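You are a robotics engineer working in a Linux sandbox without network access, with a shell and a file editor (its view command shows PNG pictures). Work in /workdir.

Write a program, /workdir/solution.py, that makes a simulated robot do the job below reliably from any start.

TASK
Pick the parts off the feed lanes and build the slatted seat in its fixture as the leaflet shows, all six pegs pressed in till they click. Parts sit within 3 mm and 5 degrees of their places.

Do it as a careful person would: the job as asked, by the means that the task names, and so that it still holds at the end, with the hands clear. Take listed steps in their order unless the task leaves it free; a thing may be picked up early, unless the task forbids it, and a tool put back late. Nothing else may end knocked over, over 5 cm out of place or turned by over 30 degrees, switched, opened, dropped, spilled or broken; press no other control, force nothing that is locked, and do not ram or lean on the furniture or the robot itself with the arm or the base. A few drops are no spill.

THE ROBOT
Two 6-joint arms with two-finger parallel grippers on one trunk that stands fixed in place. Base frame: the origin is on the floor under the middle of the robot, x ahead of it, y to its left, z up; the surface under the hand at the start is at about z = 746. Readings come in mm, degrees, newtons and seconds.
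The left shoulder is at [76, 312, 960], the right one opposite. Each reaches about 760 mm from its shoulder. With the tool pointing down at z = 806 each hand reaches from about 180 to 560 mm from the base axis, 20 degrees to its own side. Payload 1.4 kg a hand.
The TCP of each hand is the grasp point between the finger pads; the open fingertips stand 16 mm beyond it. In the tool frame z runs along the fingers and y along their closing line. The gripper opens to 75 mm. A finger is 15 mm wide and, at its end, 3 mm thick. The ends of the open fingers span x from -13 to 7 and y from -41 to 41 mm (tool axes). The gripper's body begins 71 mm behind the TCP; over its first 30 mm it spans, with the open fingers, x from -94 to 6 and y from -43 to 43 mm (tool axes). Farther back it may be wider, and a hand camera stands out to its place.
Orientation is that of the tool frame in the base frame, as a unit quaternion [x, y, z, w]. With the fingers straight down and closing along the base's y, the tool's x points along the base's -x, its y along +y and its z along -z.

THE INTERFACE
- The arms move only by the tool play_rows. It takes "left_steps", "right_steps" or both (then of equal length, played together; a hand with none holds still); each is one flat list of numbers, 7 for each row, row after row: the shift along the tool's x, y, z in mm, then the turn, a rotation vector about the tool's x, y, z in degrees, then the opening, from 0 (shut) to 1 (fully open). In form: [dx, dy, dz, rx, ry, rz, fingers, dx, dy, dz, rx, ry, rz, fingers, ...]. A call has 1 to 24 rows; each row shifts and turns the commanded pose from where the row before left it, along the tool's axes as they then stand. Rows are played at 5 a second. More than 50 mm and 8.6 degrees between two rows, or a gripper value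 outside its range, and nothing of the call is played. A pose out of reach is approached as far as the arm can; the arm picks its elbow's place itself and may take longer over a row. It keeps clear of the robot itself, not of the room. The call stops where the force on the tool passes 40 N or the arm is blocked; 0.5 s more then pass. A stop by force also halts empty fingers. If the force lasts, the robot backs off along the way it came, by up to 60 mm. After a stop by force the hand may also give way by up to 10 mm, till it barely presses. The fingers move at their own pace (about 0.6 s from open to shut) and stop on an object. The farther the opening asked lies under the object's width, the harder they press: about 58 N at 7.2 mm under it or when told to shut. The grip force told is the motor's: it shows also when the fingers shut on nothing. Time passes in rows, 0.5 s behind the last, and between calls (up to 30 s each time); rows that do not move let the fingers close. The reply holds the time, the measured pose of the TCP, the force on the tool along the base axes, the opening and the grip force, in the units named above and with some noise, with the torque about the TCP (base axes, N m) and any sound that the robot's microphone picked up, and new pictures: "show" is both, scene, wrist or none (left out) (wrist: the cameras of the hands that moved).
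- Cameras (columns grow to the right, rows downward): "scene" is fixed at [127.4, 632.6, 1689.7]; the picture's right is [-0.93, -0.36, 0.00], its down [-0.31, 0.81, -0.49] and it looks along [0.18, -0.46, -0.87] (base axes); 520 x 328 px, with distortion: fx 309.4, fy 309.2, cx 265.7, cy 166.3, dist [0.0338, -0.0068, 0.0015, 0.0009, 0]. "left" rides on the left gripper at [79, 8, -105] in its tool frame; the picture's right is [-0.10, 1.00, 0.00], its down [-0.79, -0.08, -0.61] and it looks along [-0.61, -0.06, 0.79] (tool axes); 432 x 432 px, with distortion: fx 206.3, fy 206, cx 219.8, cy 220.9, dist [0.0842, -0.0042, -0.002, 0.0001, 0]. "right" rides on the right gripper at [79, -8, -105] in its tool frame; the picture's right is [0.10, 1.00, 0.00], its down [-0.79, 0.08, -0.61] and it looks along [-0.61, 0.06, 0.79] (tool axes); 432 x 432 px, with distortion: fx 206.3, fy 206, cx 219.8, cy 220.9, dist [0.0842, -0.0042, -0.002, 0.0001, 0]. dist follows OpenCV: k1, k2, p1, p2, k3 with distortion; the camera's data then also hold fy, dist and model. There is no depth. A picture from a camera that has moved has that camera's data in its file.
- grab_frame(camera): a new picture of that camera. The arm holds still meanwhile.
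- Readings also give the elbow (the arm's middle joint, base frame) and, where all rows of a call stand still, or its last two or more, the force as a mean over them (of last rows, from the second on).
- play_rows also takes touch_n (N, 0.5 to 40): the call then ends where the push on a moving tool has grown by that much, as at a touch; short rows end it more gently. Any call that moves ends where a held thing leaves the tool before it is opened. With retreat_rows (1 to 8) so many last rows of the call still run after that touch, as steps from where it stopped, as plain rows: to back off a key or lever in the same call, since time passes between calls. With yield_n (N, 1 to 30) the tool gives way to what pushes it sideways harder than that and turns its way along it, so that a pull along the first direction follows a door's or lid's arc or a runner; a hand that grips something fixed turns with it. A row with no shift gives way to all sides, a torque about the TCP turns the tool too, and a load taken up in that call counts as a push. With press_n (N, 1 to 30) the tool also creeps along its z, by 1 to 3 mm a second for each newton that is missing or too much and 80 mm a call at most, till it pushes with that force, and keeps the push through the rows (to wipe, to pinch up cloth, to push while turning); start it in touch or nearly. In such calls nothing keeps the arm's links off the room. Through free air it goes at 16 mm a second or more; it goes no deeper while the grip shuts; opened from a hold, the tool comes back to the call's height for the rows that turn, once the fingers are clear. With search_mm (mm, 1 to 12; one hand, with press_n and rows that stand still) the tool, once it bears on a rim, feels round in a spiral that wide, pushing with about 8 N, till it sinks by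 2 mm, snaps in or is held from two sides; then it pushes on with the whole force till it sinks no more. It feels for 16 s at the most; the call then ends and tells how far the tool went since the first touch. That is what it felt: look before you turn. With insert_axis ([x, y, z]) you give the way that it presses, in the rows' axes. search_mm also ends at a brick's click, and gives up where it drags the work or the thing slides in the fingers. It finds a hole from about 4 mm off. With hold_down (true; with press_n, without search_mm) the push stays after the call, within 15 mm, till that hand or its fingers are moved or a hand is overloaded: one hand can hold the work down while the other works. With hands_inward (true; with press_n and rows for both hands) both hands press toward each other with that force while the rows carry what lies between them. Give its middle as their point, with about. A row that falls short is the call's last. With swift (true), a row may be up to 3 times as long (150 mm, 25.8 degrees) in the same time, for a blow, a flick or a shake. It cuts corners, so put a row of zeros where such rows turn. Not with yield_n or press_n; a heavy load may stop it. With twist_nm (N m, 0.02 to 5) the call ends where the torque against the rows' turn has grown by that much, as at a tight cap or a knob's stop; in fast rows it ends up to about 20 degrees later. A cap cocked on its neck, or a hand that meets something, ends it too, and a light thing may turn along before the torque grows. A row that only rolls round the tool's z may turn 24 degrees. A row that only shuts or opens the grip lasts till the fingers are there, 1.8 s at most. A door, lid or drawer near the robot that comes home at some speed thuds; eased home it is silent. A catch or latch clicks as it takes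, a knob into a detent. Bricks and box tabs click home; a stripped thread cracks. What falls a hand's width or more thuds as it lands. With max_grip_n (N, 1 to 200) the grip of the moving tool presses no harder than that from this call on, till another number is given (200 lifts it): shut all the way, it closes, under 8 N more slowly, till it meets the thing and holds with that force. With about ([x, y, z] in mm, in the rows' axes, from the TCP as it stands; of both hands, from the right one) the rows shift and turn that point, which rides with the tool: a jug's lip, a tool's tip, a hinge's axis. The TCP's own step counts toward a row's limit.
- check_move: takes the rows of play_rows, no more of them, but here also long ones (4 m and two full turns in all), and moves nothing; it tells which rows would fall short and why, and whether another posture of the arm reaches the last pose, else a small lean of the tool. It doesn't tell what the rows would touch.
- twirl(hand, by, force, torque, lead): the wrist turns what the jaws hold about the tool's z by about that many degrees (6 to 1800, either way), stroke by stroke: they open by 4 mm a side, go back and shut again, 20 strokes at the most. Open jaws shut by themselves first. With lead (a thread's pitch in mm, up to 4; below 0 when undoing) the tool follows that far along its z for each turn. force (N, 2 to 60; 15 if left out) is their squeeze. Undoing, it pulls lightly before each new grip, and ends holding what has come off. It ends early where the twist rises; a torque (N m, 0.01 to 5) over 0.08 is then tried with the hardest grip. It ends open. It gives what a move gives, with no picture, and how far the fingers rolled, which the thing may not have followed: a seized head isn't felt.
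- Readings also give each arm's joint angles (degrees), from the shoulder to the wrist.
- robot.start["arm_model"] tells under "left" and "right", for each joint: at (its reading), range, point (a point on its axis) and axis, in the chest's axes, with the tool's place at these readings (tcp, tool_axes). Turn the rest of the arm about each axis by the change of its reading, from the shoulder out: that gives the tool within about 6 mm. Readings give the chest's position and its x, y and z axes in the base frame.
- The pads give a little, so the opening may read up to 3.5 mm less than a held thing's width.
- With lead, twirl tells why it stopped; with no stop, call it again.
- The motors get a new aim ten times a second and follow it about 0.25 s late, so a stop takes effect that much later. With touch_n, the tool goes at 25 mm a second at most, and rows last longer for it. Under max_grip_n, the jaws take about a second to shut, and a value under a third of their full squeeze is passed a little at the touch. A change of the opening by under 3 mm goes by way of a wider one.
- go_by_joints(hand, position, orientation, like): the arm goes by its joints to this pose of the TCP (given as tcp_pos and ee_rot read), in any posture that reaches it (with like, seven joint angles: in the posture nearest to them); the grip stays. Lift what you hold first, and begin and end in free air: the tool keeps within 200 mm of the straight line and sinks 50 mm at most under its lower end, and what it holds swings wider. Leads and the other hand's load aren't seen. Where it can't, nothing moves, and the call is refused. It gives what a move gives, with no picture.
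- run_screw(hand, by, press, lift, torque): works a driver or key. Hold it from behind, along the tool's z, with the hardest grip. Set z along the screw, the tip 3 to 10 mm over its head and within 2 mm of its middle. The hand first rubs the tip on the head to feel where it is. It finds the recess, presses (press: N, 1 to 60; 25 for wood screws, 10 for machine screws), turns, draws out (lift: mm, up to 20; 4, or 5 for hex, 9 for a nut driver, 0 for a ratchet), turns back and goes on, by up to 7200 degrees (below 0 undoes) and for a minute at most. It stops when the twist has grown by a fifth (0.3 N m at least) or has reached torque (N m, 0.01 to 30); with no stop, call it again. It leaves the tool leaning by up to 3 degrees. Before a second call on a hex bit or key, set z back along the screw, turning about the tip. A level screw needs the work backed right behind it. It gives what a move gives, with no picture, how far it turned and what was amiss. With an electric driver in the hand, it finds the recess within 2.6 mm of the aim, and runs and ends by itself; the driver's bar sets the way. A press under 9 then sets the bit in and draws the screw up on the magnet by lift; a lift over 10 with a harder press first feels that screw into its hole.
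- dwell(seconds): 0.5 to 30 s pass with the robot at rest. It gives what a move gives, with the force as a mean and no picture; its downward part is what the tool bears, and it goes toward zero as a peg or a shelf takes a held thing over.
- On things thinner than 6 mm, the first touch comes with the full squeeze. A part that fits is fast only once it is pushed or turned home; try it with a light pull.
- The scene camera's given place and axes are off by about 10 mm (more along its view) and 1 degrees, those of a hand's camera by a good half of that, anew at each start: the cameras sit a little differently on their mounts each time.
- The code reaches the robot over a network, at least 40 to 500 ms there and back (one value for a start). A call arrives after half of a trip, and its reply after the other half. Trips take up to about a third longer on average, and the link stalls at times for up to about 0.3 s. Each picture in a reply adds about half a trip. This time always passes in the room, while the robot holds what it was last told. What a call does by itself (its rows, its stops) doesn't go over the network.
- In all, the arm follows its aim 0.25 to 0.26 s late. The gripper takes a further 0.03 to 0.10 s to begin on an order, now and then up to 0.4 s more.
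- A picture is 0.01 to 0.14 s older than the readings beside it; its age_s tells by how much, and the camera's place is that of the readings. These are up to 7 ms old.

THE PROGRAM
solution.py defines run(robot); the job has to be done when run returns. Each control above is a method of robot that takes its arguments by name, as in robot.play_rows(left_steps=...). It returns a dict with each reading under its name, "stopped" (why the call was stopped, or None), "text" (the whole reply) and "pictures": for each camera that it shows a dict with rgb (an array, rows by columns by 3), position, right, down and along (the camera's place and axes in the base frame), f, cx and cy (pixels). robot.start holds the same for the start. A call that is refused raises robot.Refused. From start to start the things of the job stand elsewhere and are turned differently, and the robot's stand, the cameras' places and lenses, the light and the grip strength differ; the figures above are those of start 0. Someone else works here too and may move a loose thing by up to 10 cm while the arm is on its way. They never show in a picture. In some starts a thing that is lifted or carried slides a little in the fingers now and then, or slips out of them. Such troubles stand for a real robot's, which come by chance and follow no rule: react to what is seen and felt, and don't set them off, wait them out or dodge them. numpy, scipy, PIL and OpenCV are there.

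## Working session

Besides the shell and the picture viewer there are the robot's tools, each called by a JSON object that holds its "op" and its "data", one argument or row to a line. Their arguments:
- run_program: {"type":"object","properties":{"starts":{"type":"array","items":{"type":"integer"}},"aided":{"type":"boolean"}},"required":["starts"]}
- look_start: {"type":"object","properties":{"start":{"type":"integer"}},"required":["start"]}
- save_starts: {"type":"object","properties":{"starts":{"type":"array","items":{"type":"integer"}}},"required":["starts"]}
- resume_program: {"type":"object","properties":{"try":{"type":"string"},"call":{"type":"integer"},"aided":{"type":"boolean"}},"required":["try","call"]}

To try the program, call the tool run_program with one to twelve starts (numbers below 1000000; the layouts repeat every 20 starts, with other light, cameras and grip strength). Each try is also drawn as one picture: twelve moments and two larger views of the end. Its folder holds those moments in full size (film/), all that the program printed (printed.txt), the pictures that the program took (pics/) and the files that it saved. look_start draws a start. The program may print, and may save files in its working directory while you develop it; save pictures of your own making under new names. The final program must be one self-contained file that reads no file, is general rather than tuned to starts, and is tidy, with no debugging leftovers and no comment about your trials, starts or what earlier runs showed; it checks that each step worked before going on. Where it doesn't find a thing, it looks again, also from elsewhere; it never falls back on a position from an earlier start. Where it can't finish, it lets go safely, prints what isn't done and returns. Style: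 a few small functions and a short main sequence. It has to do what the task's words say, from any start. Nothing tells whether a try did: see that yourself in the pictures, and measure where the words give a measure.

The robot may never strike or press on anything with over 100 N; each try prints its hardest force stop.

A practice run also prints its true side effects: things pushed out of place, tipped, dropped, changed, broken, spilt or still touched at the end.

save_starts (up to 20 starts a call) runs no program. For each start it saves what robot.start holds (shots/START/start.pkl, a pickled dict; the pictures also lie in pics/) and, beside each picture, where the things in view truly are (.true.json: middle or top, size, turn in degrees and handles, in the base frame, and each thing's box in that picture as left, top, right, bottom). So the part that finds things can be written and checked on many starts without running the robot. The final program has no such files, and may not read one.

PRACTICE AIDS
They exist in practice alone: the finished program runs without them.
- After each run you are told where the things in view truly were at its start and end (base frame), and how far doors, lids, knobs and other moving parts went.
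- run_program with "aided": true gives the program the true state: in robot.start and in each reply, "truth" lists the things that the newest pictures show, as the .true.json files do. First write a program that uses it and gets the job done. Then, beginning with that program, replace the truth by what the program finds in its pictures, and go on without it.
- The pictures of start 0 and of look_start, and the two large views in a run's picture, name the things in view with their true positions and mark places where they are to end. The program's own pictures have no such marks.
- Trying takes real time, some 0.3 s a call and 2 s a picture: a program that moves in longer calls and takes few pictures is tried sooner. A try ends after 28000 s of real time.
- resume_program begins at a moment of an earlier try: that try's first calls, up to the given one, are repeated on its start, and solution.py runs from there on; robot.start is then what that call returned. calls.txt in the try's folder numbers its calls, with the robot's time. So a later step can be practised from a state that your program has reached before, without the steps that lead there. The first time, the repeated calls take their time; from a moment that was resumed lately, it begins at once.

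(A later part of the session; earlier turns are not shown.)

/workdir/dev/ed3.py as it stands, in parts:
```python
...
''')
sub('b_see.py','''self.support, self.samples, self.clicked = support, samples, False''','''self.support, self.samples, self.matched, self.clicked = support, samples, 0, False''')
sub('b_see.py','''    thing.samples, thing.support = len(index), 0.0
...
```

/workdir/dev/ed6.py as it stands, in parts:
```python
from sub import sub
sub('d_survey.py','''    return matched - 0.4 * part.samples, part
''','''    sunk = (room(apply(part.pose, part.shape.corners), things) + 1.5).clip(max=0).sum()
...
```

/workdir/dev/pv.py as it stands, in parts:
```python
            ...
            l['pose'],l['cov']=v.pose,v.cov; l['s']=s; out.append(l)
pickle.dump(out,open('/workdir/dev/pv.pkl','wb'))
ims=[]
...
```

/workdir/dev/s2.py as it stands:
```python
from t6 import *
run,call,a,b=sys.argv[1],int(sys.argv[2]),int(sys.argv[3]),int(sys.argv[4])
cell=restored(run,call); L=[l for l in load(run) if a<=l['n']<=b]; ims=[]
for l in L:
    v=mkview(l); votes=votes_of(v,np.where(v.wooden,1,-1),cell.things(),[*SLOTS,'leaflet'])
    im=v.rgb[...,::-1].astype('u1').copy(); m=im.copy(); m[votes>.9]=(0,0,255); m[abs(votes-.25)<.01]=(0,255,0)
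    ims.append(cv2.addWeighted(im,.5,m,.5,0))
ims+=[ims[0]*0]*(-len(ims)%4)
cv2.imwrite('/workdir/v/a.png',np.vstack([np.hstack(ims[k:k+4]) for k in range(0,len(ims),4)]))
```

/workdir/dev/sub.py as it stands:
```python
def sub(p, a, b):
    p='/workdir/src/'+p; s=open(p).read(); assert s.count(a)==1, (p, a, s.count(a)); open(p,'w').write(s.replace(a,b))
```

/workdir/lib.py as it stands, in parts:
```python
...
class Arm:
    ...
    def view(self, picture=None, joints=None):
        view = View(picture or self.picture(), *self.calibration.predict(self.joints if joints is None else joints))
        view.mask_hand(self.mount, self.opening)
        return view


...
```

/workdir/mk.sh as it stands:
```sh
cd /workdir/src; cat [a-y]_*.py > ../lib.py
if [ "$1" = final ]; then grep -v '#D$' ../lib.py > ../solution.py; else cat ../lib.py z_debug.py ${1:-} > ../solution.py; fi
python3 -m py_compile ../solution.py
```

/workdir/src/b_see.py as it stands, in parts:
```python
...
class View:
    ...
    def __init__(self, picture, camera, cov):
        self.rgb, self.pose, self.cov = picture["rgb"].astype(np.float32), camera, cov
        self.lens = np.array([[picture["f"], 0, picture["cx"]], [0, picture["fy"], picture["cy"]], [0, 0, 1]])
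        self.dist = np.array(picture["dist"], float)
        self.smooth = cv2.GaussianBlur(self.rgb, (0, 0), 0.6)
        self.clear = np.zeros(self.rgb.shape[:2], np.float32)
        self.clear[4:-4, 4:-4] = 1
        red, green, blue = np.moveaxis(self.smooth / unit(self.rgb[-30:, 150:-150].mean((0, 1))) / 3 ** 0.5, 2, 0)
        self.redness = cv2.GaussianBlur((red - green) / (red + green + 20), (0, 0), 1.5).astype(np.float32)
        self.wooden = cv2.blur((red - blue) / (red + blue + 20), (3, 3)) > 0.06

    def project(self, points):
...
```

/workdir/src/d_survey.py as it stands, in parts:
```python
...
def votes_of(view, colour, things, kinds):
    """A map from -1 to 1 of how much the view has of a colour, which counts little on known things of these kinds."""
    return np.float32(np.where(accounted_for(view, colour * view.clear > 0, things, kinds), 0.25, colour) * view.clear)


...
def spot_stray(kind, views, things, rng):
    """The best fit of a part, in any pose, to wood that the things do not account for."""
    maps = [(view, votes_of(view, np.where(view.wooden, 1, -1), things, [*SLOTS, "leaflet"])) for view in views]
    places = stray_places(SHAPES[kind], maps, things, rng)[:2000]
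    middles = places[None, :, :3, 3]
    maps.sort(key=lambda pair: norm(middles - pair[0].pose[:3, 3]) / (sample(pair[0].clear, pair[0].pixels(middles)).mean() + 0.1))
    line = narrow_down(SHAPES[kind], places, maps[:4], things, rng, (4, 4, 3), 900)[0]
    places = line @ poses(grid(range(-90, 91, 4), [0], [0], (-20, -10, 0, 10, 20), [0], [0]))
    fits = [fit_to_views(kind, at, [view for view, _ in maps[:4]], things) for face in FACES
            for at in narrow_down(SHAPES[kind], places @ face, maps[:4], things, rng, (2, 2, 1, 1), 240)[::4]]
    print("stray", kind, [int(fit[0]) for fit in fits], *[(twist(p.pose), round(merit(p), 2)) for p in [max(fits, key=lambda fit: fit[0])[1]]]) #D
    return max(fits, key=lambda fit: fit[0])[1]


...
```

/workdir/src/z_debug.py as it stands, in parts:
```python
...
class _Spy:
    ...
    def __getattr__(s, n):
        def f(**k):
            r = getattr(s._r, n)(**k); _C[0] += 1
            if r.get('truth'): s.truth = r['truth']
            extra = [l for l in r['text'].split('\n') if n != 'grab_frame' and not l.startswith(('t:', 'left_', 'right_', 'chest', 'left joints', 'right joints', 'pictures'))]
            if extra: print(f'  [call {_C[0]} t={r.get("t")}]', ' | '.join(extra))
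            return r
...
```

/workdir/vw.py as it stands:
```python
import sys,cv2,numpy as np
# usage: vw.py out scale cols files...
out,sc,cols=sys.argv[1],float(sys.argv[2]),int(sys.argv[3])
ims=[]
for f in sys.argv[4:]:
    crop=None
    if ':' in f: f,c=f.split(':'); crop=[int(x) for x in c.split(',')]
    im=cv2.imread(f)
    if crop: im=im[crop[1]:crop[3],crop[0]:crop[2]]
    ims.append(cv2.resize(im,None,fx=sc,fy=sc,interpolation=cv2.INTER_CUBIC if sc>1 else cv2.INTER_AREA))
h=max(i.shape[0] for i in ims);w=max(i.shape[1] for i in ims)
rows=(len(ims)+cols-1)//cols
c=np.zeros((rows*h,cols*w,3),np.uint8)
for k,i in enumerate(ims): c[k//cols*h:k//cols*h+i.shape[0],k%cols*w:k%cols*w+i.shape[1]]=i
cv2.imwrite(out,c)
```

```bash
cd /workdir; python3 - <<'EOF'
import sys; sys.path.insert(0,'/workdir/dev')
from sub import sub
sub('b_see.py','''        self.wooden = cv2.blur((red - blue) / (red + blue + 20), (3, 3)) > 0.06
''','''        warm, glare = cv2.blur((red - blue) / (red + blue + 20), (3, 3)) > 0.06, self.smooth[..., 0] > 248
        self.wooden = np.where(glare, self.smooth[..., 2] < 245, np.where(warm, 1, -1))
''')
sub('d_survey.py','votes_of(view, np.where(view.wooden, 1, -1), things','votes_of(view, view.wooden, things')
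EOF
sh mk.sh; sed -i 's/np.where(v.wooden,1,-1)/v.wooden/' dev/s2.py; grep -v "settled" runs/030_start101/trace.txt | sed -n '/checkpoint 108 /,/checkpoint 215 /p' | cut -c1-150 | head -32; cd dev;  python3 s2.py 030_start101 123 42 53
```

```text
== checkpoint 108 pale slat rt=426
plan [12.98 12.26] left [ -0.15 478.62  41.26  45.3    0.04  -0.1 ] [-116.    0.  -90.] [ 0.  0. 38.  0. 10.] 4.3
  look39 left t=253.8 rt=436 cpu=63 c=113 innov [ 0.4  0.  -0.9 -0.2 -0.  -0.2] si1.00/15 br0.98/61 cr0.98/104 pa0.93/115 le0.98/101
  look40 left t=255.5 rt=438 cpu=63 c=115 innov [-0.9  1.3  0.2 -0.1 -0.1  0. ] br0.96/29 cr0.97/87 pa0.99/114 le0.98/101
at grasp [ 1.04 -0.64  0.02  0.19  0.14  0.26]
opening 42.9
Setback: the pale slat slipped out of the fingers.
== checkpoint 123 setback rt=451
  look41 right t=272.0 rt=460 cpu=64 c=127 innov [-0.2 -0.5 -0.5 -0.2  0.2  0.3] fi0.87/409 st0.99/118 pa0.91/241 cr0.98/214 si0.98/71 pa0.92/227 br0.
  look42 right t=275.1 rt=465 cpu=65 c=129 innov [0.  0.2 0.1 0.  0.  0.1] fi0.75/576 st0.99/129 pa0.95/182 cr0.98/133 si0.91/248 pa0.93/257 br0.94/14
  look43 right t=278.7 rt=471 cpu=65 c=131 innov [-0.2  0.3  0.6 -0.1 -0.1 -0.1] fi0.87/498 st1.00/140 pa0.94/158 si0.96/160 pa0.94/110 si0.73/184 br0
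  look44 right t=287.4 rt=486 cpu=70 c=133 innov [-0.2 -1.  -1.5 -0.1  0.1 -0. ] fi0.88/61 st0.99/135 pa0.91/63 si0.78/35 le0.98/101 pe0.90/86 pe0.95/
  look45 right t=291.3 rt=491 cpu=70 c=135 innov [ 1.   0.4  0.3 -0.1  0.1  0. ] fi0.53/36 st0.95/111 pa0.89/14 cr1.00/22 si0.91/67 pa0.98/44 br1.00/1
  moved [-2.77 -0.22 -0.5   0.1  -0.18  0.19]
  look46 right t=297.4 rt=499 cpu=71 c=138 innov [ 0.6  1.4 -0.5  0.6 -0.  -0. ] fi1.00/15 st0.81/52 cr0.96/92 si0.71/78 pa0.93/101 br1.00/17 le0.98/1
  look47 left t=305.7 rt=509 cpu=71 c=141 innov [ 1.   0.1 -1.   0.  -0.2 -0.4] fi0.95/259 st0.84/64 pa0.87/100 si0.94/183 br0.95/196 cr0.95/165 le0.9
  look48 left t=308.7 rt=514 cpu=72 c=143 innov [ 0.5  0.   0.4 -0.1  0.  -0.1] fi0.96/321 st0.89/95 pa0.96/158 si0.91/248 br0.98/167 cr0.98/92 le0.98
  look49 left t=312.1 rt=519 cpu=72 c=145 innov [-0.4  0.3  1.2 -0.1  0.3  0.1] fi0.92/590 st0.97/121 pa0.94/207 si1.00/31 si0.98/174 br0.93/63 cr0.95
  look50 left t=320.4 rt=536 cpu=78 c=147 innov [-0.2  0.2 -0.4 -0.2 -0.2  0.2] fi0.88/61 st0.99/137 pa0.98/66 le0.98/101 pe0.88/83 pe0.98/90 pe0.88/8
  look51 left t=323.6 rt=541 cpu=78 c=149 innov [-0.2  0.1 -0.6 -0.2 -0.1 -0.2] fi0.58/39 st0.94/112 pa1.00/17 si0.84/59 br1.00/29 le0.98/101 pe0.82/8
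  look52 left t=329.8 rt=547 cpu=79 c=151 innov [ 0.7  0.7 -0.1  0.5 -0.  -0. ] st0.99/41 si0.76/93 br0.93/69 cr1.00/38 le0.98/101 pe0.83/18 pe0.53/19
stray pale slat [63, 37, 59, -1, 6, 5, 50, 19] (array([ -1.01, 351.3 ,  17.77, 139.73,   1.19,  -0.67]), np.float64(0.77))
  look53 left t=352.0 rt=589 cpu=95 c=153 innov [-0.3  0.1 -0.5 -0.3 -0.5 -0.2] fi0.91/340 st0.86/53 pa0.93/141 si0.96/159 br0.96/203 cr0.92/112 le0.9
  look54 left t=357.0 rt=593 cpu=96 c=155 innov [ 1.1  0.2 -1.1 -0.1 -0.2 -0.4] fi0.77/100 st0.85/126 pa0.85/32 si0.94/139 br0.99/116 cr0.92/102 le0.9
stray pale slat [-9, -12, -47, -83, 2, -32, 77, 22] (array([  0.  , 345.32,  24.1 , 142.49,   0.97,  -0.7 ]), np.float64(0.59))
! stray pale slat [  0.   345.32  24.1  142.49   0.97  -0.7 ] 0.5873386649774329 true [  0. 343.  41.] yaw 0.0 tilt 45
stock [-1, 0, 0, 0, 0]
  look55 right t=375.1 rt=623 cpu=108 c=158 innov [-0.1  0.1 -0.8 -0.   0.2  0.3] fi0.87/398 st0.99/121 pa0.92/242 cr0.99/204 si0.95/144 pa0.93/234 br
  look56 right t=378.1 rt=627 cpu=109 c=160 innov [ 0.   0.1 -0.2 -0.  -0.  -0. ] fi0.73/602 st0.96/138 pa0.93/201 cr0.98/140 si0.96/232 pa0.92/209 br
  look57 right t=381.7 rt=632 cpu=110 c=162 innov [-0.3  0.5  0.9 -0.1 -0.1 -0.1] fi0.90/549 st1.00/150 pa0.92/160 si0.98/142 pa0.99/53 si0.92/147 br0
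  look58 right t=390.1 rt=645 cpu=114 c=164 innov [ 0.3  0.3 -0.2 -0.1  0.3 -0.1] st0.99/118 le0.98/101 pe0.80/73 pe0.93/94 pe0.84/52 pe0.96/78
  look59 right t=393.2 rt=651 cpu=115 c=166 innov [ 0.5  0.1 -0.1 -0.  -0.2 -0. ] fi0.74/32 st0.94/114 pa0.68/17 si0.83/28 pa1.00/18 le0.98/101 pe0.84
```

View /workdir/v/a.png

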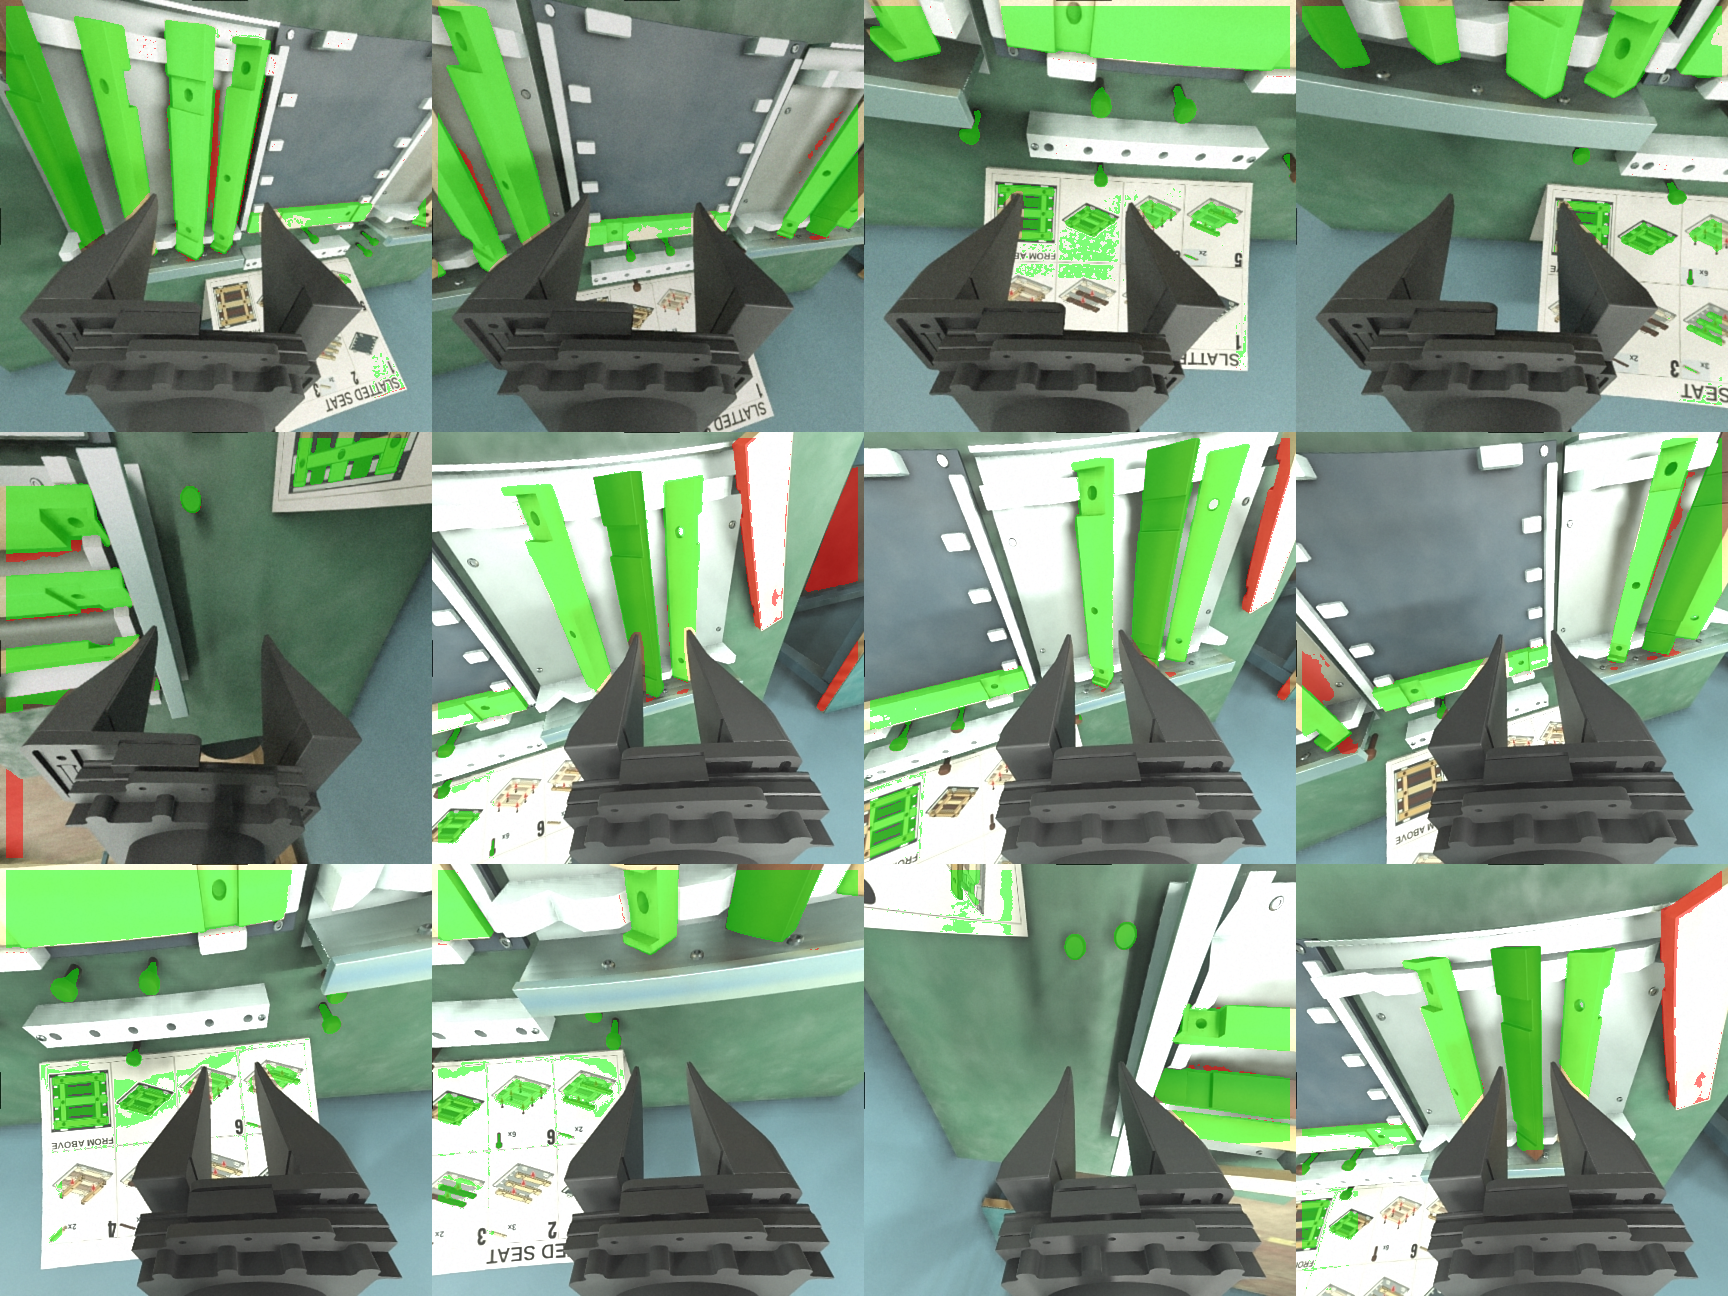

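```bash
cd /workdir; sed -n '/checkpoint 318 /,/checkpoint 352 /p' runs/030_start116/trace.txt | grep -v settled | cut -c1-250; echo; sed -n '/checkpoint 282 /,/checkpoint 402 /p' runs/030_start117/trace.txt | grep -v "settled\|^  bear" | cut -c1-250
```

```text
== checkpoint 318 cross rail rt=1141
plan [2.57] right [   0.09 -330.46   38.13   45.06    0.17   -0.02] [-116.    0.   90.] [ 0.  0. 38.  0. -5.] 0.9
  look70 right t=561.9 rt=1149 cpu=90 c=323 innov [-0.1  0.   0.3 -0.2  0.5  0.2] fi0.80/255 st0.87/33 pa0.89/51 pa0.92/50 pa0.82/26 br0.76/40 br0.71/50 si0.91/136 si0.83/161 cr0.80/131 cr0.97/83 le0.96/105 pe0.85/35 pe0.85/69 pe0.93/24 pe0.48/12 pe0
  look71 right t=564.0 rt=1152 cpu=90 c=325 innov [ 0.1 -0.1  0.1 -0.1  0.2  0.1] fi0.85/247 st0.85/35 pa0.97/51 pa0.89/48 pa0.75/30 br0.73/39 br0.62/56 si0.86/134 si0.85/158 cr0.75/146 cr1.00/58 le0.96/105 pe0.88/26 pe0.83/48 pe0.82/18 pe0.82/40
at grasp [-0.94  0.49 -0.81  0.11  0.05 -0.25]
opening 31.8
  refind cross rail [ 0.12 -0.47  1.31 -0.56 -0.2  -0.08] 0.72 0.71 
  look72 right t=574.1 rt=1163 cpu=91 c=334 innov [-0.1 -0.2 -0.2 -0.1  0.1  0. ] fi0.49/44 st0.99/47 pa0.91/75 pa0.95/61 pa0.85/28 br0.86/50 br0.82/66 si0.90/145 si0.86/160 cr0.80/139 le0.96/105 pe0.90/26 pe0.93/74 cr*0.96/61
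in hand [ 0.61 -0.18  0.88  0.36  0.1   0.03]
  refind cross rail [ 0.17  0.51  0.3   1.12 -0.31  0.09] 0.72 0.75 
  look73 right t=582.7 rt=1174 cpu=92 c=338 innov [-0.4 -0.8  0.5  0.3  0.  -0.1] fi0.95/41 st1.00/40 pa0.70/113 pa0.93/30 pa0.88/6 br0.51/67 br0.93/67 si0.89/33 si0.94/43 cr0.78/8 le0.96/105 cr*0.96/61
  refind cross rail [ 0.06 -0.16  0.28 -0.16 -0.24 -0.07] 0.68 0.69 
  look74 right t=584.8 rt=1179 cpu=93 c=340 innov [-0.1 -0.1 -0.2  0.1  0.1  0. ] fi0.86/42 st1.00/18 pa0.68/110 pa0.96/26 br0.57/63 br0.71/59 si1.00/19 si0.94/43 le0.96/105 cr*0.90/61
hover [ 0.48 -0.73 21.88  0.07  0.06  0.16]
  [call 345 t=608.1] the right tool went since the first touch: [0.0, -0.1, -0.4]
searched [ 1.23 -1.68  9.01 -0.37 -1.71 -0.03] rt=1444
  [call 346 t=614.8] the right tool went since the first touch: [-0.6, -2.1, -8.9] | stopped in row 2 (right hand): it sank and bears again, or is held from two sides; the commanded pose is now the measured one
searched [-1.03  0.52  0.94 -0.16 -0.52  0.2 ] rt=1562
  bear 1 -8.0 [-0.67 -1.76  0.39  0.55  0.08  0.17] [-3.8 -3.1  6.2]
relaxed [-1.08 -0.81  1.15  0.87  0.09  0.18] [-2.6 -3.   1.5]
  look75 right t=622.2 rt=1646 cpu=94 c=352 innov [-0.1  0.2  1.   0.1 -0.1 -0. ] fi0.79/104 st1.00/41 pa0.86/116 pa0.91/87 pa0.92/37 br0.70/44 br0.95/95 si0.88/90 si0.86/65 cr0.87/38 cr0.82/144 le0.96/105
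seen [-0.29 -0.61  1.27  1.04 -0.01  0.13] 0.7197743870464399
  refind cross rail [-0.39  0.04  3.53  5.68  1.15  0.07] 0.62 0.75 
placed cross rail [0. 0. 0. 0. 0. 0.] 0.7197743870464399 true [-116.   -1.   33.] yaw 90.0 tilt 5
== checkpoint 352 peg rt=1647

== checkpoint 282 cross rail rt=1047
plan [2.71 0.91] left [ -0.05 407.38  37.72  45.54   0.1   -0.04] [116.   0. -90.] [ 0.  0. 38.  0.  0.] 0.6
  [call 283 t=484.0] stops so far: 1, the hardest at 40 N
  [call 284 t=486.8] stops so far: 1, the hardest at 40 N
  [call 285 t=487.9] stops so far: 1, the hardest at 40 N
  look64 left t=487.9 rt=1054 cpu=84 c=286 innov [ 0.6 -0.2 -0.2  0.   0.1  0. ] cr1.00/132 le1.00/101
  [call 287 t=489.3] stops so far: 1, the hardest at 40 N
  look65 left t=489.3 rt=1056 cpu=84 c=288 innov [-0.1  0.4 -0.1 -0.1 -0.   0. ] cr0.98/98 le1.00/101
  [call 289 t=490.6] stops so far: 1, the hardest at 40 N
  [call 290 t=491.6] stops so far: 1, the hardest at 40 N
  [call 291 t=492.4] stops so far: 1, the hardest at 40 N
  [call 292 t=493.3] stops so far: 1, the hardest at 40 N
  [call 293 t=494.1] stops so far: 1, the hardest at 40 N
at grasp [ 0.05 -0.36  0.26  0.17  0.14  0.26]
  [call 294 t=495.8] stops so far: 1, the hardest at 40 N
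opening 31.7
  [call 295 t=497.0] stops so far: 1, the hardest at 40 N
  [call 296 t=498.2] stops so far: 1, the hardest at 40 N
  refind cross rail [ 0.51 -0.02 -0.51 -0.62  0.89  0.25] 0.67 0.68 
  look66 left t=498.2 rt=1067 cpu=85 c=297 innov [ 0.  0.  0. -0.  0. -0.] le1.00/101 cr*0.92/54
in hand [-0.32 -0.02 -0.99  0.62  0.29 -0.29]
  [call 298 t=503.8] stops so far: 1, the hardest at 40 N
  [call 299 t=504.8] stops so far: 1, the hardest at 40 N
  [call 300 t=505.7] stops so far: 1, the hardest at 40 N
  refind cross rail [ 0.2   0.32  3.35  0.85 -2.06  0.24] 0.69 0.71 
  look67 left t=505.7 rt=1079 cpu=85 c=301 innov [-0.7 -1.  -0.6  0.2  0.1 -0.1] fi0.92/36 st1.00/82 pa1.00/7 pa1.00/38 pa0.61/116 br0.79/85 br0.56/93 si0.83/71 si1.00/51 le1.00/101 pe0.83/48 cr*0.94/54
  [call 302 t=507.2] stops so far: 1, the hardest at 40 N
  refind cross rail [ 0.   -0.35 -2.29 -0.09  1.22 -0.22] 0.64 0.68 
  look68 left t=507.2 rt=1082 cpu=86 c=303 innov [-0.2  0.1 -0.4  0.1 -0.  -0. ] fi1.00/36 st1.00/75 pa1.00/15 pa0.95/33 pa0.62/104 br0.73/81 br0.99/58 si0.88/54 si0.94/54 le1.00/101 pe0.80/15 cr*0.88/54
  [call 304 t=508.9] stops so far: 1, the hardest at 40 N
  [call 305 t=509.7] stops so far: 1, the hardest at 40 N
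  [call 306 t=510.6] stops so far: 1, the hardest at 40 N
hover [ 1.11  0.54 22.91 -0.    0.02  0.12]
  [call 307 t=512.4] stops so far: 1, the hardest at 40 N
down [ 1.11 -0.18  8.24  0.15 -0.14  0.19] [ 0.7 -1.7 -0.1]
  [call 308 t=513.9] stops so far: 1, the hardest at 40 N
  [call 309 t=514.9] stops so far: 1, the hardest at 40 N
relaxed [ 0.15  0.45 -0.15 -0.88  0.12  0.2 ] [ 0.4 -1.5  0.9]
  [call 310 t=516.5] stops so far: 1, the hardest at 40 N
  [call 311 t=517.8] stops so far: 1, the hardest at 40 N
  [call 312 t=519.0] stops so far: 1, the hardest at 40 N
  look69 left t=519.0 rt=1159 cpu=87 c=313 innov [-0.6  0.3  0.4  0.1  0.1  0.1] fi0.87/104 st1.00/86 pa0.81/85 pa1.00/70 pa0.66/125 br0.61/127 br0.71/120 si0.88/114 si0.98/57 cr0.71/144 le1.00/101 pe0.81/50
seen [-0.02 -0.33  1.28 -0.71  0.71 -0.06] 0.619054318492844
  refind cross rail [-1.19 -0.49  4.91 -0.64  2.1  -0.1 ] 0.63 0.77 JUMP
placed cross rail [-1.19 -0.49  4.91 -0.64  2.1  -0.1 ] 0.619054318492844 true [116.   0.  31.] yaw -90.0 tilt 0
Setback: a cross rail does not lie in its place.
== checkpoint 313 setback rt=1160
  [call 314 t=524.9] stops so far: 1, the hardest at 40 N
== checkpoint 314 cross rail rt=1163
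plan [2.86 1.01] left [115.51   1.19  36.41   1.15   2.15 -90.08] [116.   0. -90.] [ 0.  0. 38.  0.  0.] 0.7
  [call 315 t=530.4] stops so far: 1, the hardest at 40 N
  [call 316 t=531.5] stops so far: 1, the hardest at 40 N
  [call 317 t=532.3] stops so far: 1, the hardest at 40 N
  look70 left t=532.3 rt=1171 cpu=88 c=318 innov [-0.1 -0.4 -0.5  0.1  0.  -0.1] fi0.94/86 st1.00/78 pa0.90/80 pa1.00/49 pa0.69/111 br0.54/112 br0.58/107 si0.86/109 si0.98/50 le1.00/101 pe0.79/43 cr0.83/129
  refind cross rail [-0.06 -0.08  0.11 -0.57  0.12 -0.01] 0.71 0.7 
  look71 left t=532.3 rt=1175 cpu=89 c=319 innov [-0.1  0.1 -0.  -0.   0.   0. ] fi0.95/86 st1.00/79 pa0.91/80 pa1.00/49 pa0.71/108 br0.56/112 br0.58/107 si0.88/110 si0.97/50 le1.00/101 pe0.77/44 cr0.83/129
  [call 320 t=535.2] stops so far: 1, the hardest at 40 N
  [call 321 t=536.1] stops so far: 1, the hardest at 40 N
  look72 left t=536.1 rt=1179 cpu=90 c=322 innov [-0.7  0.8  0.7 -0.   0.   0.2] fi0.88/50 st1.00/67 pa0.91/76 pa1.00/39 pa0.69/90 br0.64/104 br0.99/61 si0.89/60 si0.96/48 le1.00/101 cr0.86/97
  refind cross rail [ 0.79 -0.13 -2.19 -0.69 -0.71  0.15] 0.71 0.73 
  look73 left t=536.1 rt=1182 cpu=91 c=323 innov [-0.2 -0.   0.1  0.  -0.   0. ] fi0.90/51 st1.00/67 pa0.92/76 pa1.00/39 pa0.68/90 br0.64/103 br0.99/61 si0.89/60 si0.97/48 le1.00/101 cr0.88/97
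  [call 324 t=538.7] stops so far: 1, the hardest at 40 N
  [call 325 t=539.6] stops so far: 1, the hardest at 40 N
  [call 326 t=540.4] stops so far: 1, the hardest at 40 N
  [call 327 t=541.3] stops so far: 1, the hardest at 40 N
  [call 328 t=542.5] stops so far: 1, the hardest at 40 N
  [call 329 t=543.4] stops so far: 1, the hardest at 40 N
at grasp [ 0.13 -0.15  0.12  0.13 -0.11  0.17]
  [call 330 t=545.0] stops so far: 1, the hardest at 40 N
opening 31.7
  [call 331 t=546.3] stops so far: 1, the hardest at 40 N
  [call 332 t=547.6] stops so far: 1, the hardest at 40 N
  refind cross rail [ 2.5   0.03 -3.56  0.47 -1.78  0.4 ] 0.4 0.7 JUMP
  look74 left t=547.6 rt=1241 cpu=92 c=333 innov [-0.3  0.2  0.6  0.   0.1  0. ] fi0.88/102 st1.00/96 pa0.95/21 pa1.00/75 pa0.65/112 br0.88/43 br0.68/128 si0.80/92 si0.96/53 le1.00/101 pe0.73/51 cr*0.95/56
in hand [-2.83 -0.42  2.29 -0.86 -1.43 -0.37]
  [call 334 t=549.4] stops so far: 1, the hardest at 40 N
  [call 335 t=550.4] stops so far: 1, the hardest at 40 N
  [call 336 t=551.4] stops so far: 1, the hardest at 40 N
  [call 337 t=552.3] stops so far: 1, the hardest at 40 N
  [call 338 t=553.1] stops so far: 1, the hardest at 40 N
  [call 339 t=554.0] stops so far: 1, the hardest at 40 N
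  refind cross rail [-0.03  0.12  0.59  0.11  0.15 -0.05] 0.63 0.66 
  look75 left t=554.0 rt=1253 cpu=93 c=340 innov [-0.3 -0.3 -0.6  0.1 -0.1 -0.1] fi0.96/61 st1.00/85 pa0.96/24 pa0.96/43 pa0.65/109 br0.72/81 br0.58/101 si0.93/70 si0.90/56 le1.00/101 pe0.77/35 cr*0.86/56
  [call 341 t=555.8] stops so far: 1, the hardest at 40 N
  [call 342 t=556.6] stops so far: 1, the hardest at 40 N
  refind cross rail [ 0.03  0.03  0.23  0.41  0.03 -0.05] 0.72 0.72 
  look76 left t=556.6 rt=1260 cpu=93 c=343 innov [ 0.2 -0.8 -0.9  0.   0.1 -0. ] fi0.87/37 st1.00/75 pa1.00/23 pa0.92/37 pa0.60/97 br0.72/79 br1.00/59 si0.85/57 si0.94/53 le1.00/101 pe0.75/12 cr*0.98/56
  [call 344 t=558.4] stops so far: 1, the hardest at 40 N
  [call 345 t=559.2] stops so far: 1, the hardest at 40 N
  [call 346 t=560.1] stops so far: 1, the hardest at 40 N
  [call 347 t=560.9] stops so far: 1, the hardest at 40 N
  [call 348 t=561.8] stops so far: 1, the hardest at 40 N
  [call 349 t=562.6] stops so far: 1, the hardest at 40 N
  [call 350 t=563.4] stops so far: 1, the hardest at 40 N
hover [ 0.05  0.58 24.11  0.16 -0.15  0.1 ]
  [call 351 t=565.1] stops so far: 1, the hardest at 40 N
down [ 0.15  2.48 17.81  0.88 -0.24  0.01] [-2.5  1.3  1.7]
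  [call 352 t=566.3] stops so far: 1, the hardest at 40 N
  [call 353 t=567.4] stops so far: 1, the hardest at 40 N
  [call 354 t=568.4] stops so far: 1, the hardest at 40 N
  [call 355 t=570.7] stops so far: 1, the hardest at 40 N
  [call 356 t=571.7] stops so far: 1, the hardest at 40 N
  [call 357 t=572.8] stops so far: 1, the hardest at 40 N
  [call 358 t=574.8] stops so far: 1, the hardest at 40 N
  [call 359 t=576.4] stops so far: 1, the hardest at 40 N
  [call 360 t=577.7] stops so far: 1, the hardest at 40 N
relaxed [-0.18  0.75  2.75  0.63 -0.78  0.41] [-1.7  1.3 -0.9]
  [call 361 t=579.3] stops so far: 1, the hardest at 40 N
  [call 362 t=580.6] stops so far: 1, the hardest at 40 N
  [call 363 t=581.8] stops so far: 1, the hardest at 40 N
  look77 left t=581.8 rt=1461 cpu=94 c=364 innov [-0.9  0.6  0.6  0.   0.   0.1] fi0.84/119 st1.00/89 pa0.79/85 pa0.89/70 pa0.67/119 br0.60/122 br0.68/121 si0.89/120 si0.97/58 cr0.68/144 le1.00/101 pe0.80/50
seen [-0.53  0.15  2.99  0.46  1.27 -0.01] 0.5984498701830228
  refind cross rail [-2.88 -0.26  8.92 -0.65  3.72 -0.03] 0.62 0.76 JUMP
placed cross rail [-2.88 -0.26  8.92 -0.65  3.72 -0.03] 0.5984498701830228 true [116.   0.  31.] yaw -90.0 tilt 0
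Setback: a cross rail does not lie in its place.
== checkpoint 364 setback rt=1461
  [call 365 t=587.8] stops so far: 1, the hardest at 40 N
== checkpoint 365 cross rail rt=1467
plan [4.33 1.95] right [115.74   2.88  40.42   2.41   3.44 -90.  ] [116.   0. -90.] [  0. 180.  38.   0.   5.] 1.0
  [call 366 t=593.1] stops so far: 1, the hardest at 40 N
  [call 367 t=594.1] stops so far: 1, the hardest at 40 N
  look78 right t=594.1 rt=1475 cpu=96 c=368 innov [ 0.8  0.8 -1.   0.1 -0.3 -0.2] fi0.76/62 st1.00/83 pa0.75/69 pa0.95/33 pa0.94/95 br0.81/99 br0.92/89 si0.90/57 si0.83/106 le1.00/101 pe0.93/41 cr0.59/134
  refind cross rail [  0.62   1.96 -10.23   4.79  -4.2   -0.42] 0.54 0.83 JUMP
  look79 right t=594.1 rt=1478 cpu=97 c=369 innov [ 0.1  0.1 -0.1  0.  -0.  -0. ] fi0.73/63 st1.00/83 pa0.74/70 pa0.95/33 pa0.97/95 br0.81/99 br0.92/89 si0.90/57 si0.87/106 le1.00/101 pe0.93/42 cr0.95/133
  [call 370 t=596.8] stops so far: 1, the hardest at 40 N
  look80 right t=596.8 rt=1480 cpu=97 c=371 innov [-0.8 -0.9 -0.3  0.1 -0.  -0. ] fi0.89/30 st0.98/73 pa1.00/68 pa0.80/65 br0.68/68 br1.00/24 si0.94/37 si0.91/13 le1.00/101 pe0.82/16 cr0.89/90
  refind cross rail [ 0.14  0.04  0.19  0.36 -0.17  0.06] 0.72 0.77 
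  look81 right t=596.8 rt=1482 cpu=98 c=372 innov [-0.2  0.  -0.2 -0.  -0.  -0. ] fi0.89/30 st0.98/73 pa1.00/68 pa0.86/65 br0.71/61 br1.00/24 si0.91/37 si1.00/13 le1.00/101 pe0.82/16 cr0.91/90
  [call 373 t=598.8] stops so far: 1, the hardest at 40 N
  [call 374 t=599.8] stops so far: 1, the hardest at 40 N
  [call 375 t=600.8] stops so far: 1, the hardest at 40 N
  [call 376 t=601.6] stops so far: 1, the hardest at 40 N
  [call 377 t=602.5] stops so far: 1, the hardest at 40 N
at grasp [-0.62  0.14  1.29  0.09  0.    0.01]
  [call 378 t=604.1] stops so far: 1, the hardest at 40 N
opening 32.0
  [call 379 t=605.4] stops so far: 1, the hardest at 40 N
  [call 380 t=606.7] stops so far: 1, the hardest at 40 N
  moved [-1.3  -1.95 -1.98  0.25 -0.19 -0.02]
  refind cross rail [ 1.76 -0.24  1.24  0.15 -0.78 -0.18] 0.7 0.71 
  look82 right t=606.7 rt=1513 cpu=98 c=382 innov [ 1.4  1.6  0.8  0.   0.  -0.2] fi0.68/40 st1.00/90 pa0.98/21 pa0.95/112 br0.94/86 br0.97/92 si0.97/34 si0.72/72 le1.00/101 pe0.90/43 cr*0.98/50
in hand [ 1.54  0.29 -2.19 -0.29  0.73  0.11]
  [call 383 t=608.6] stops so far: 1, the hardest at 40 N
  [call 384 t=609.7] stops so far: 1, the hardest at 40 N
  [call 385 t=610.7] stops so far: 1, the hardest at 40 N
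  [call 386 t=611.5] stops so far: 1, the hardest at 40 N
  refind cross rail [ 0.16  0.36  2.43  1.37  1.15 -0.11] 0.69 0.71 
  look83 right t=611.5 rt=1526 cpu=99 c=387 innov [-0.2  0.2 -0.4  0.1 -0.1 -0.1] fi0.78/23 st1.00/85 pa1.00/6 pa0.97/96 br0.92/70 br0.46/72 si1.00/19 si1.00/36 le1.00/101 pe0.93/44 cr*0.96/50
  [call 388 t=613.5] stops so far: 1, the hardest at 40 N
  [call 389 t=614.3] stops so far: 1, the hardest at 40 N
  refind cross rail [ 0.11  0.11  0.34  0.91  0.15 -0.03] 0.71 0.71 
  look84 right t=614.3 rt=1532 cpu=100 c=390 innov [ 0.1 -0.   0.1  0.   0.  -0.1] fi0.95/20 st1.00/81 pa0.97/82 br0.91/60 br0.73/39 si0.91/23 si0.89/11 le1.00/101 pe0.81/21 cr*0.99/50
  [call 391 t=616.0] stops so far: 1, the hardest at 40 N
  [call 392 t=616.9] stops so far: 1, the hardest at 40 N
hover [-0.08  0.28 22.59 -0.13 -0.07 -0.05]
  [call 393 t=618.8] stops so far: 1, the hardest at 40 N
down [ 0.07  1.02  8.99 -0.06  0.   -0.05] [3.7 5.7 2. ]
  [call 394 t=620.3] stops so far: 1, the hardest at 40 N
  [call 395 t=621.3] stops so far: 1, the hardest at 40 N
  [call 396 t=622.4] stops so far: 1, the hardest at 40 N
  [call 397 t=624.7] stops so far: 1, the hardest at 40 N
  [call 398 t=625.9] stops so far: 1, the hardest at 40 N
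relaxed [-0.46 -0.7   0.34 -1.92  0.11 -0.09] [3.7 4.5 1.3]
  [call 399 t=627.6] stops so far: 1, the hardest at 40 N
  [call 400 t=628.8] stops so far: 1, the hardest at 40 N
  [call 401 t=630.0] stops so far: 1, the hardest at 40 N
  look85 right t=630.0 rt=1670 cpu=100 c=402 innov [ 0.9 -0.   0.1  0.1 -0.  -0. ] fi0.75/86 st1.00/84 pa0.92/72 pa0.99/32 pa0.96/109 br0.85/87 br0.97/93 si0.97/45 si0.84/108 cr0.90/133 le1.00/101 pe0.89/49
seen [-0.38  0.01 -0.22 -1.94  0.07 -0.03] 0.7831733130300363
  refind cross rail [-0.65  0.3  -1.67 -0.    0.76  0.03] 0.76 0.81 
placed cross rail [0. 0. 0. 0. 0. 0.] 0.7831733130300363 true [117.   0.  31.] yaw -90.0 tilt 0
== checkpoint 402 cross rail rt=1670
```

```bash
cd /workdir; sed -i "s/'left joints', 'right joints', 'pictures'/'left joints', 'right joints', 'pictures', 'stops so far'/" src/z_debug.py; python3 vw.py v/a.png 1.0 2 runs/030_start117/look069.jpg:0,0,864,640 runs/030_start117/look070.jpg:0,0,864,640 runs/030_start116/look075.jpg:0,0,864,640 runs/030_start117/look085.jpg:0,0,864,640
```

```text
(no output)
```

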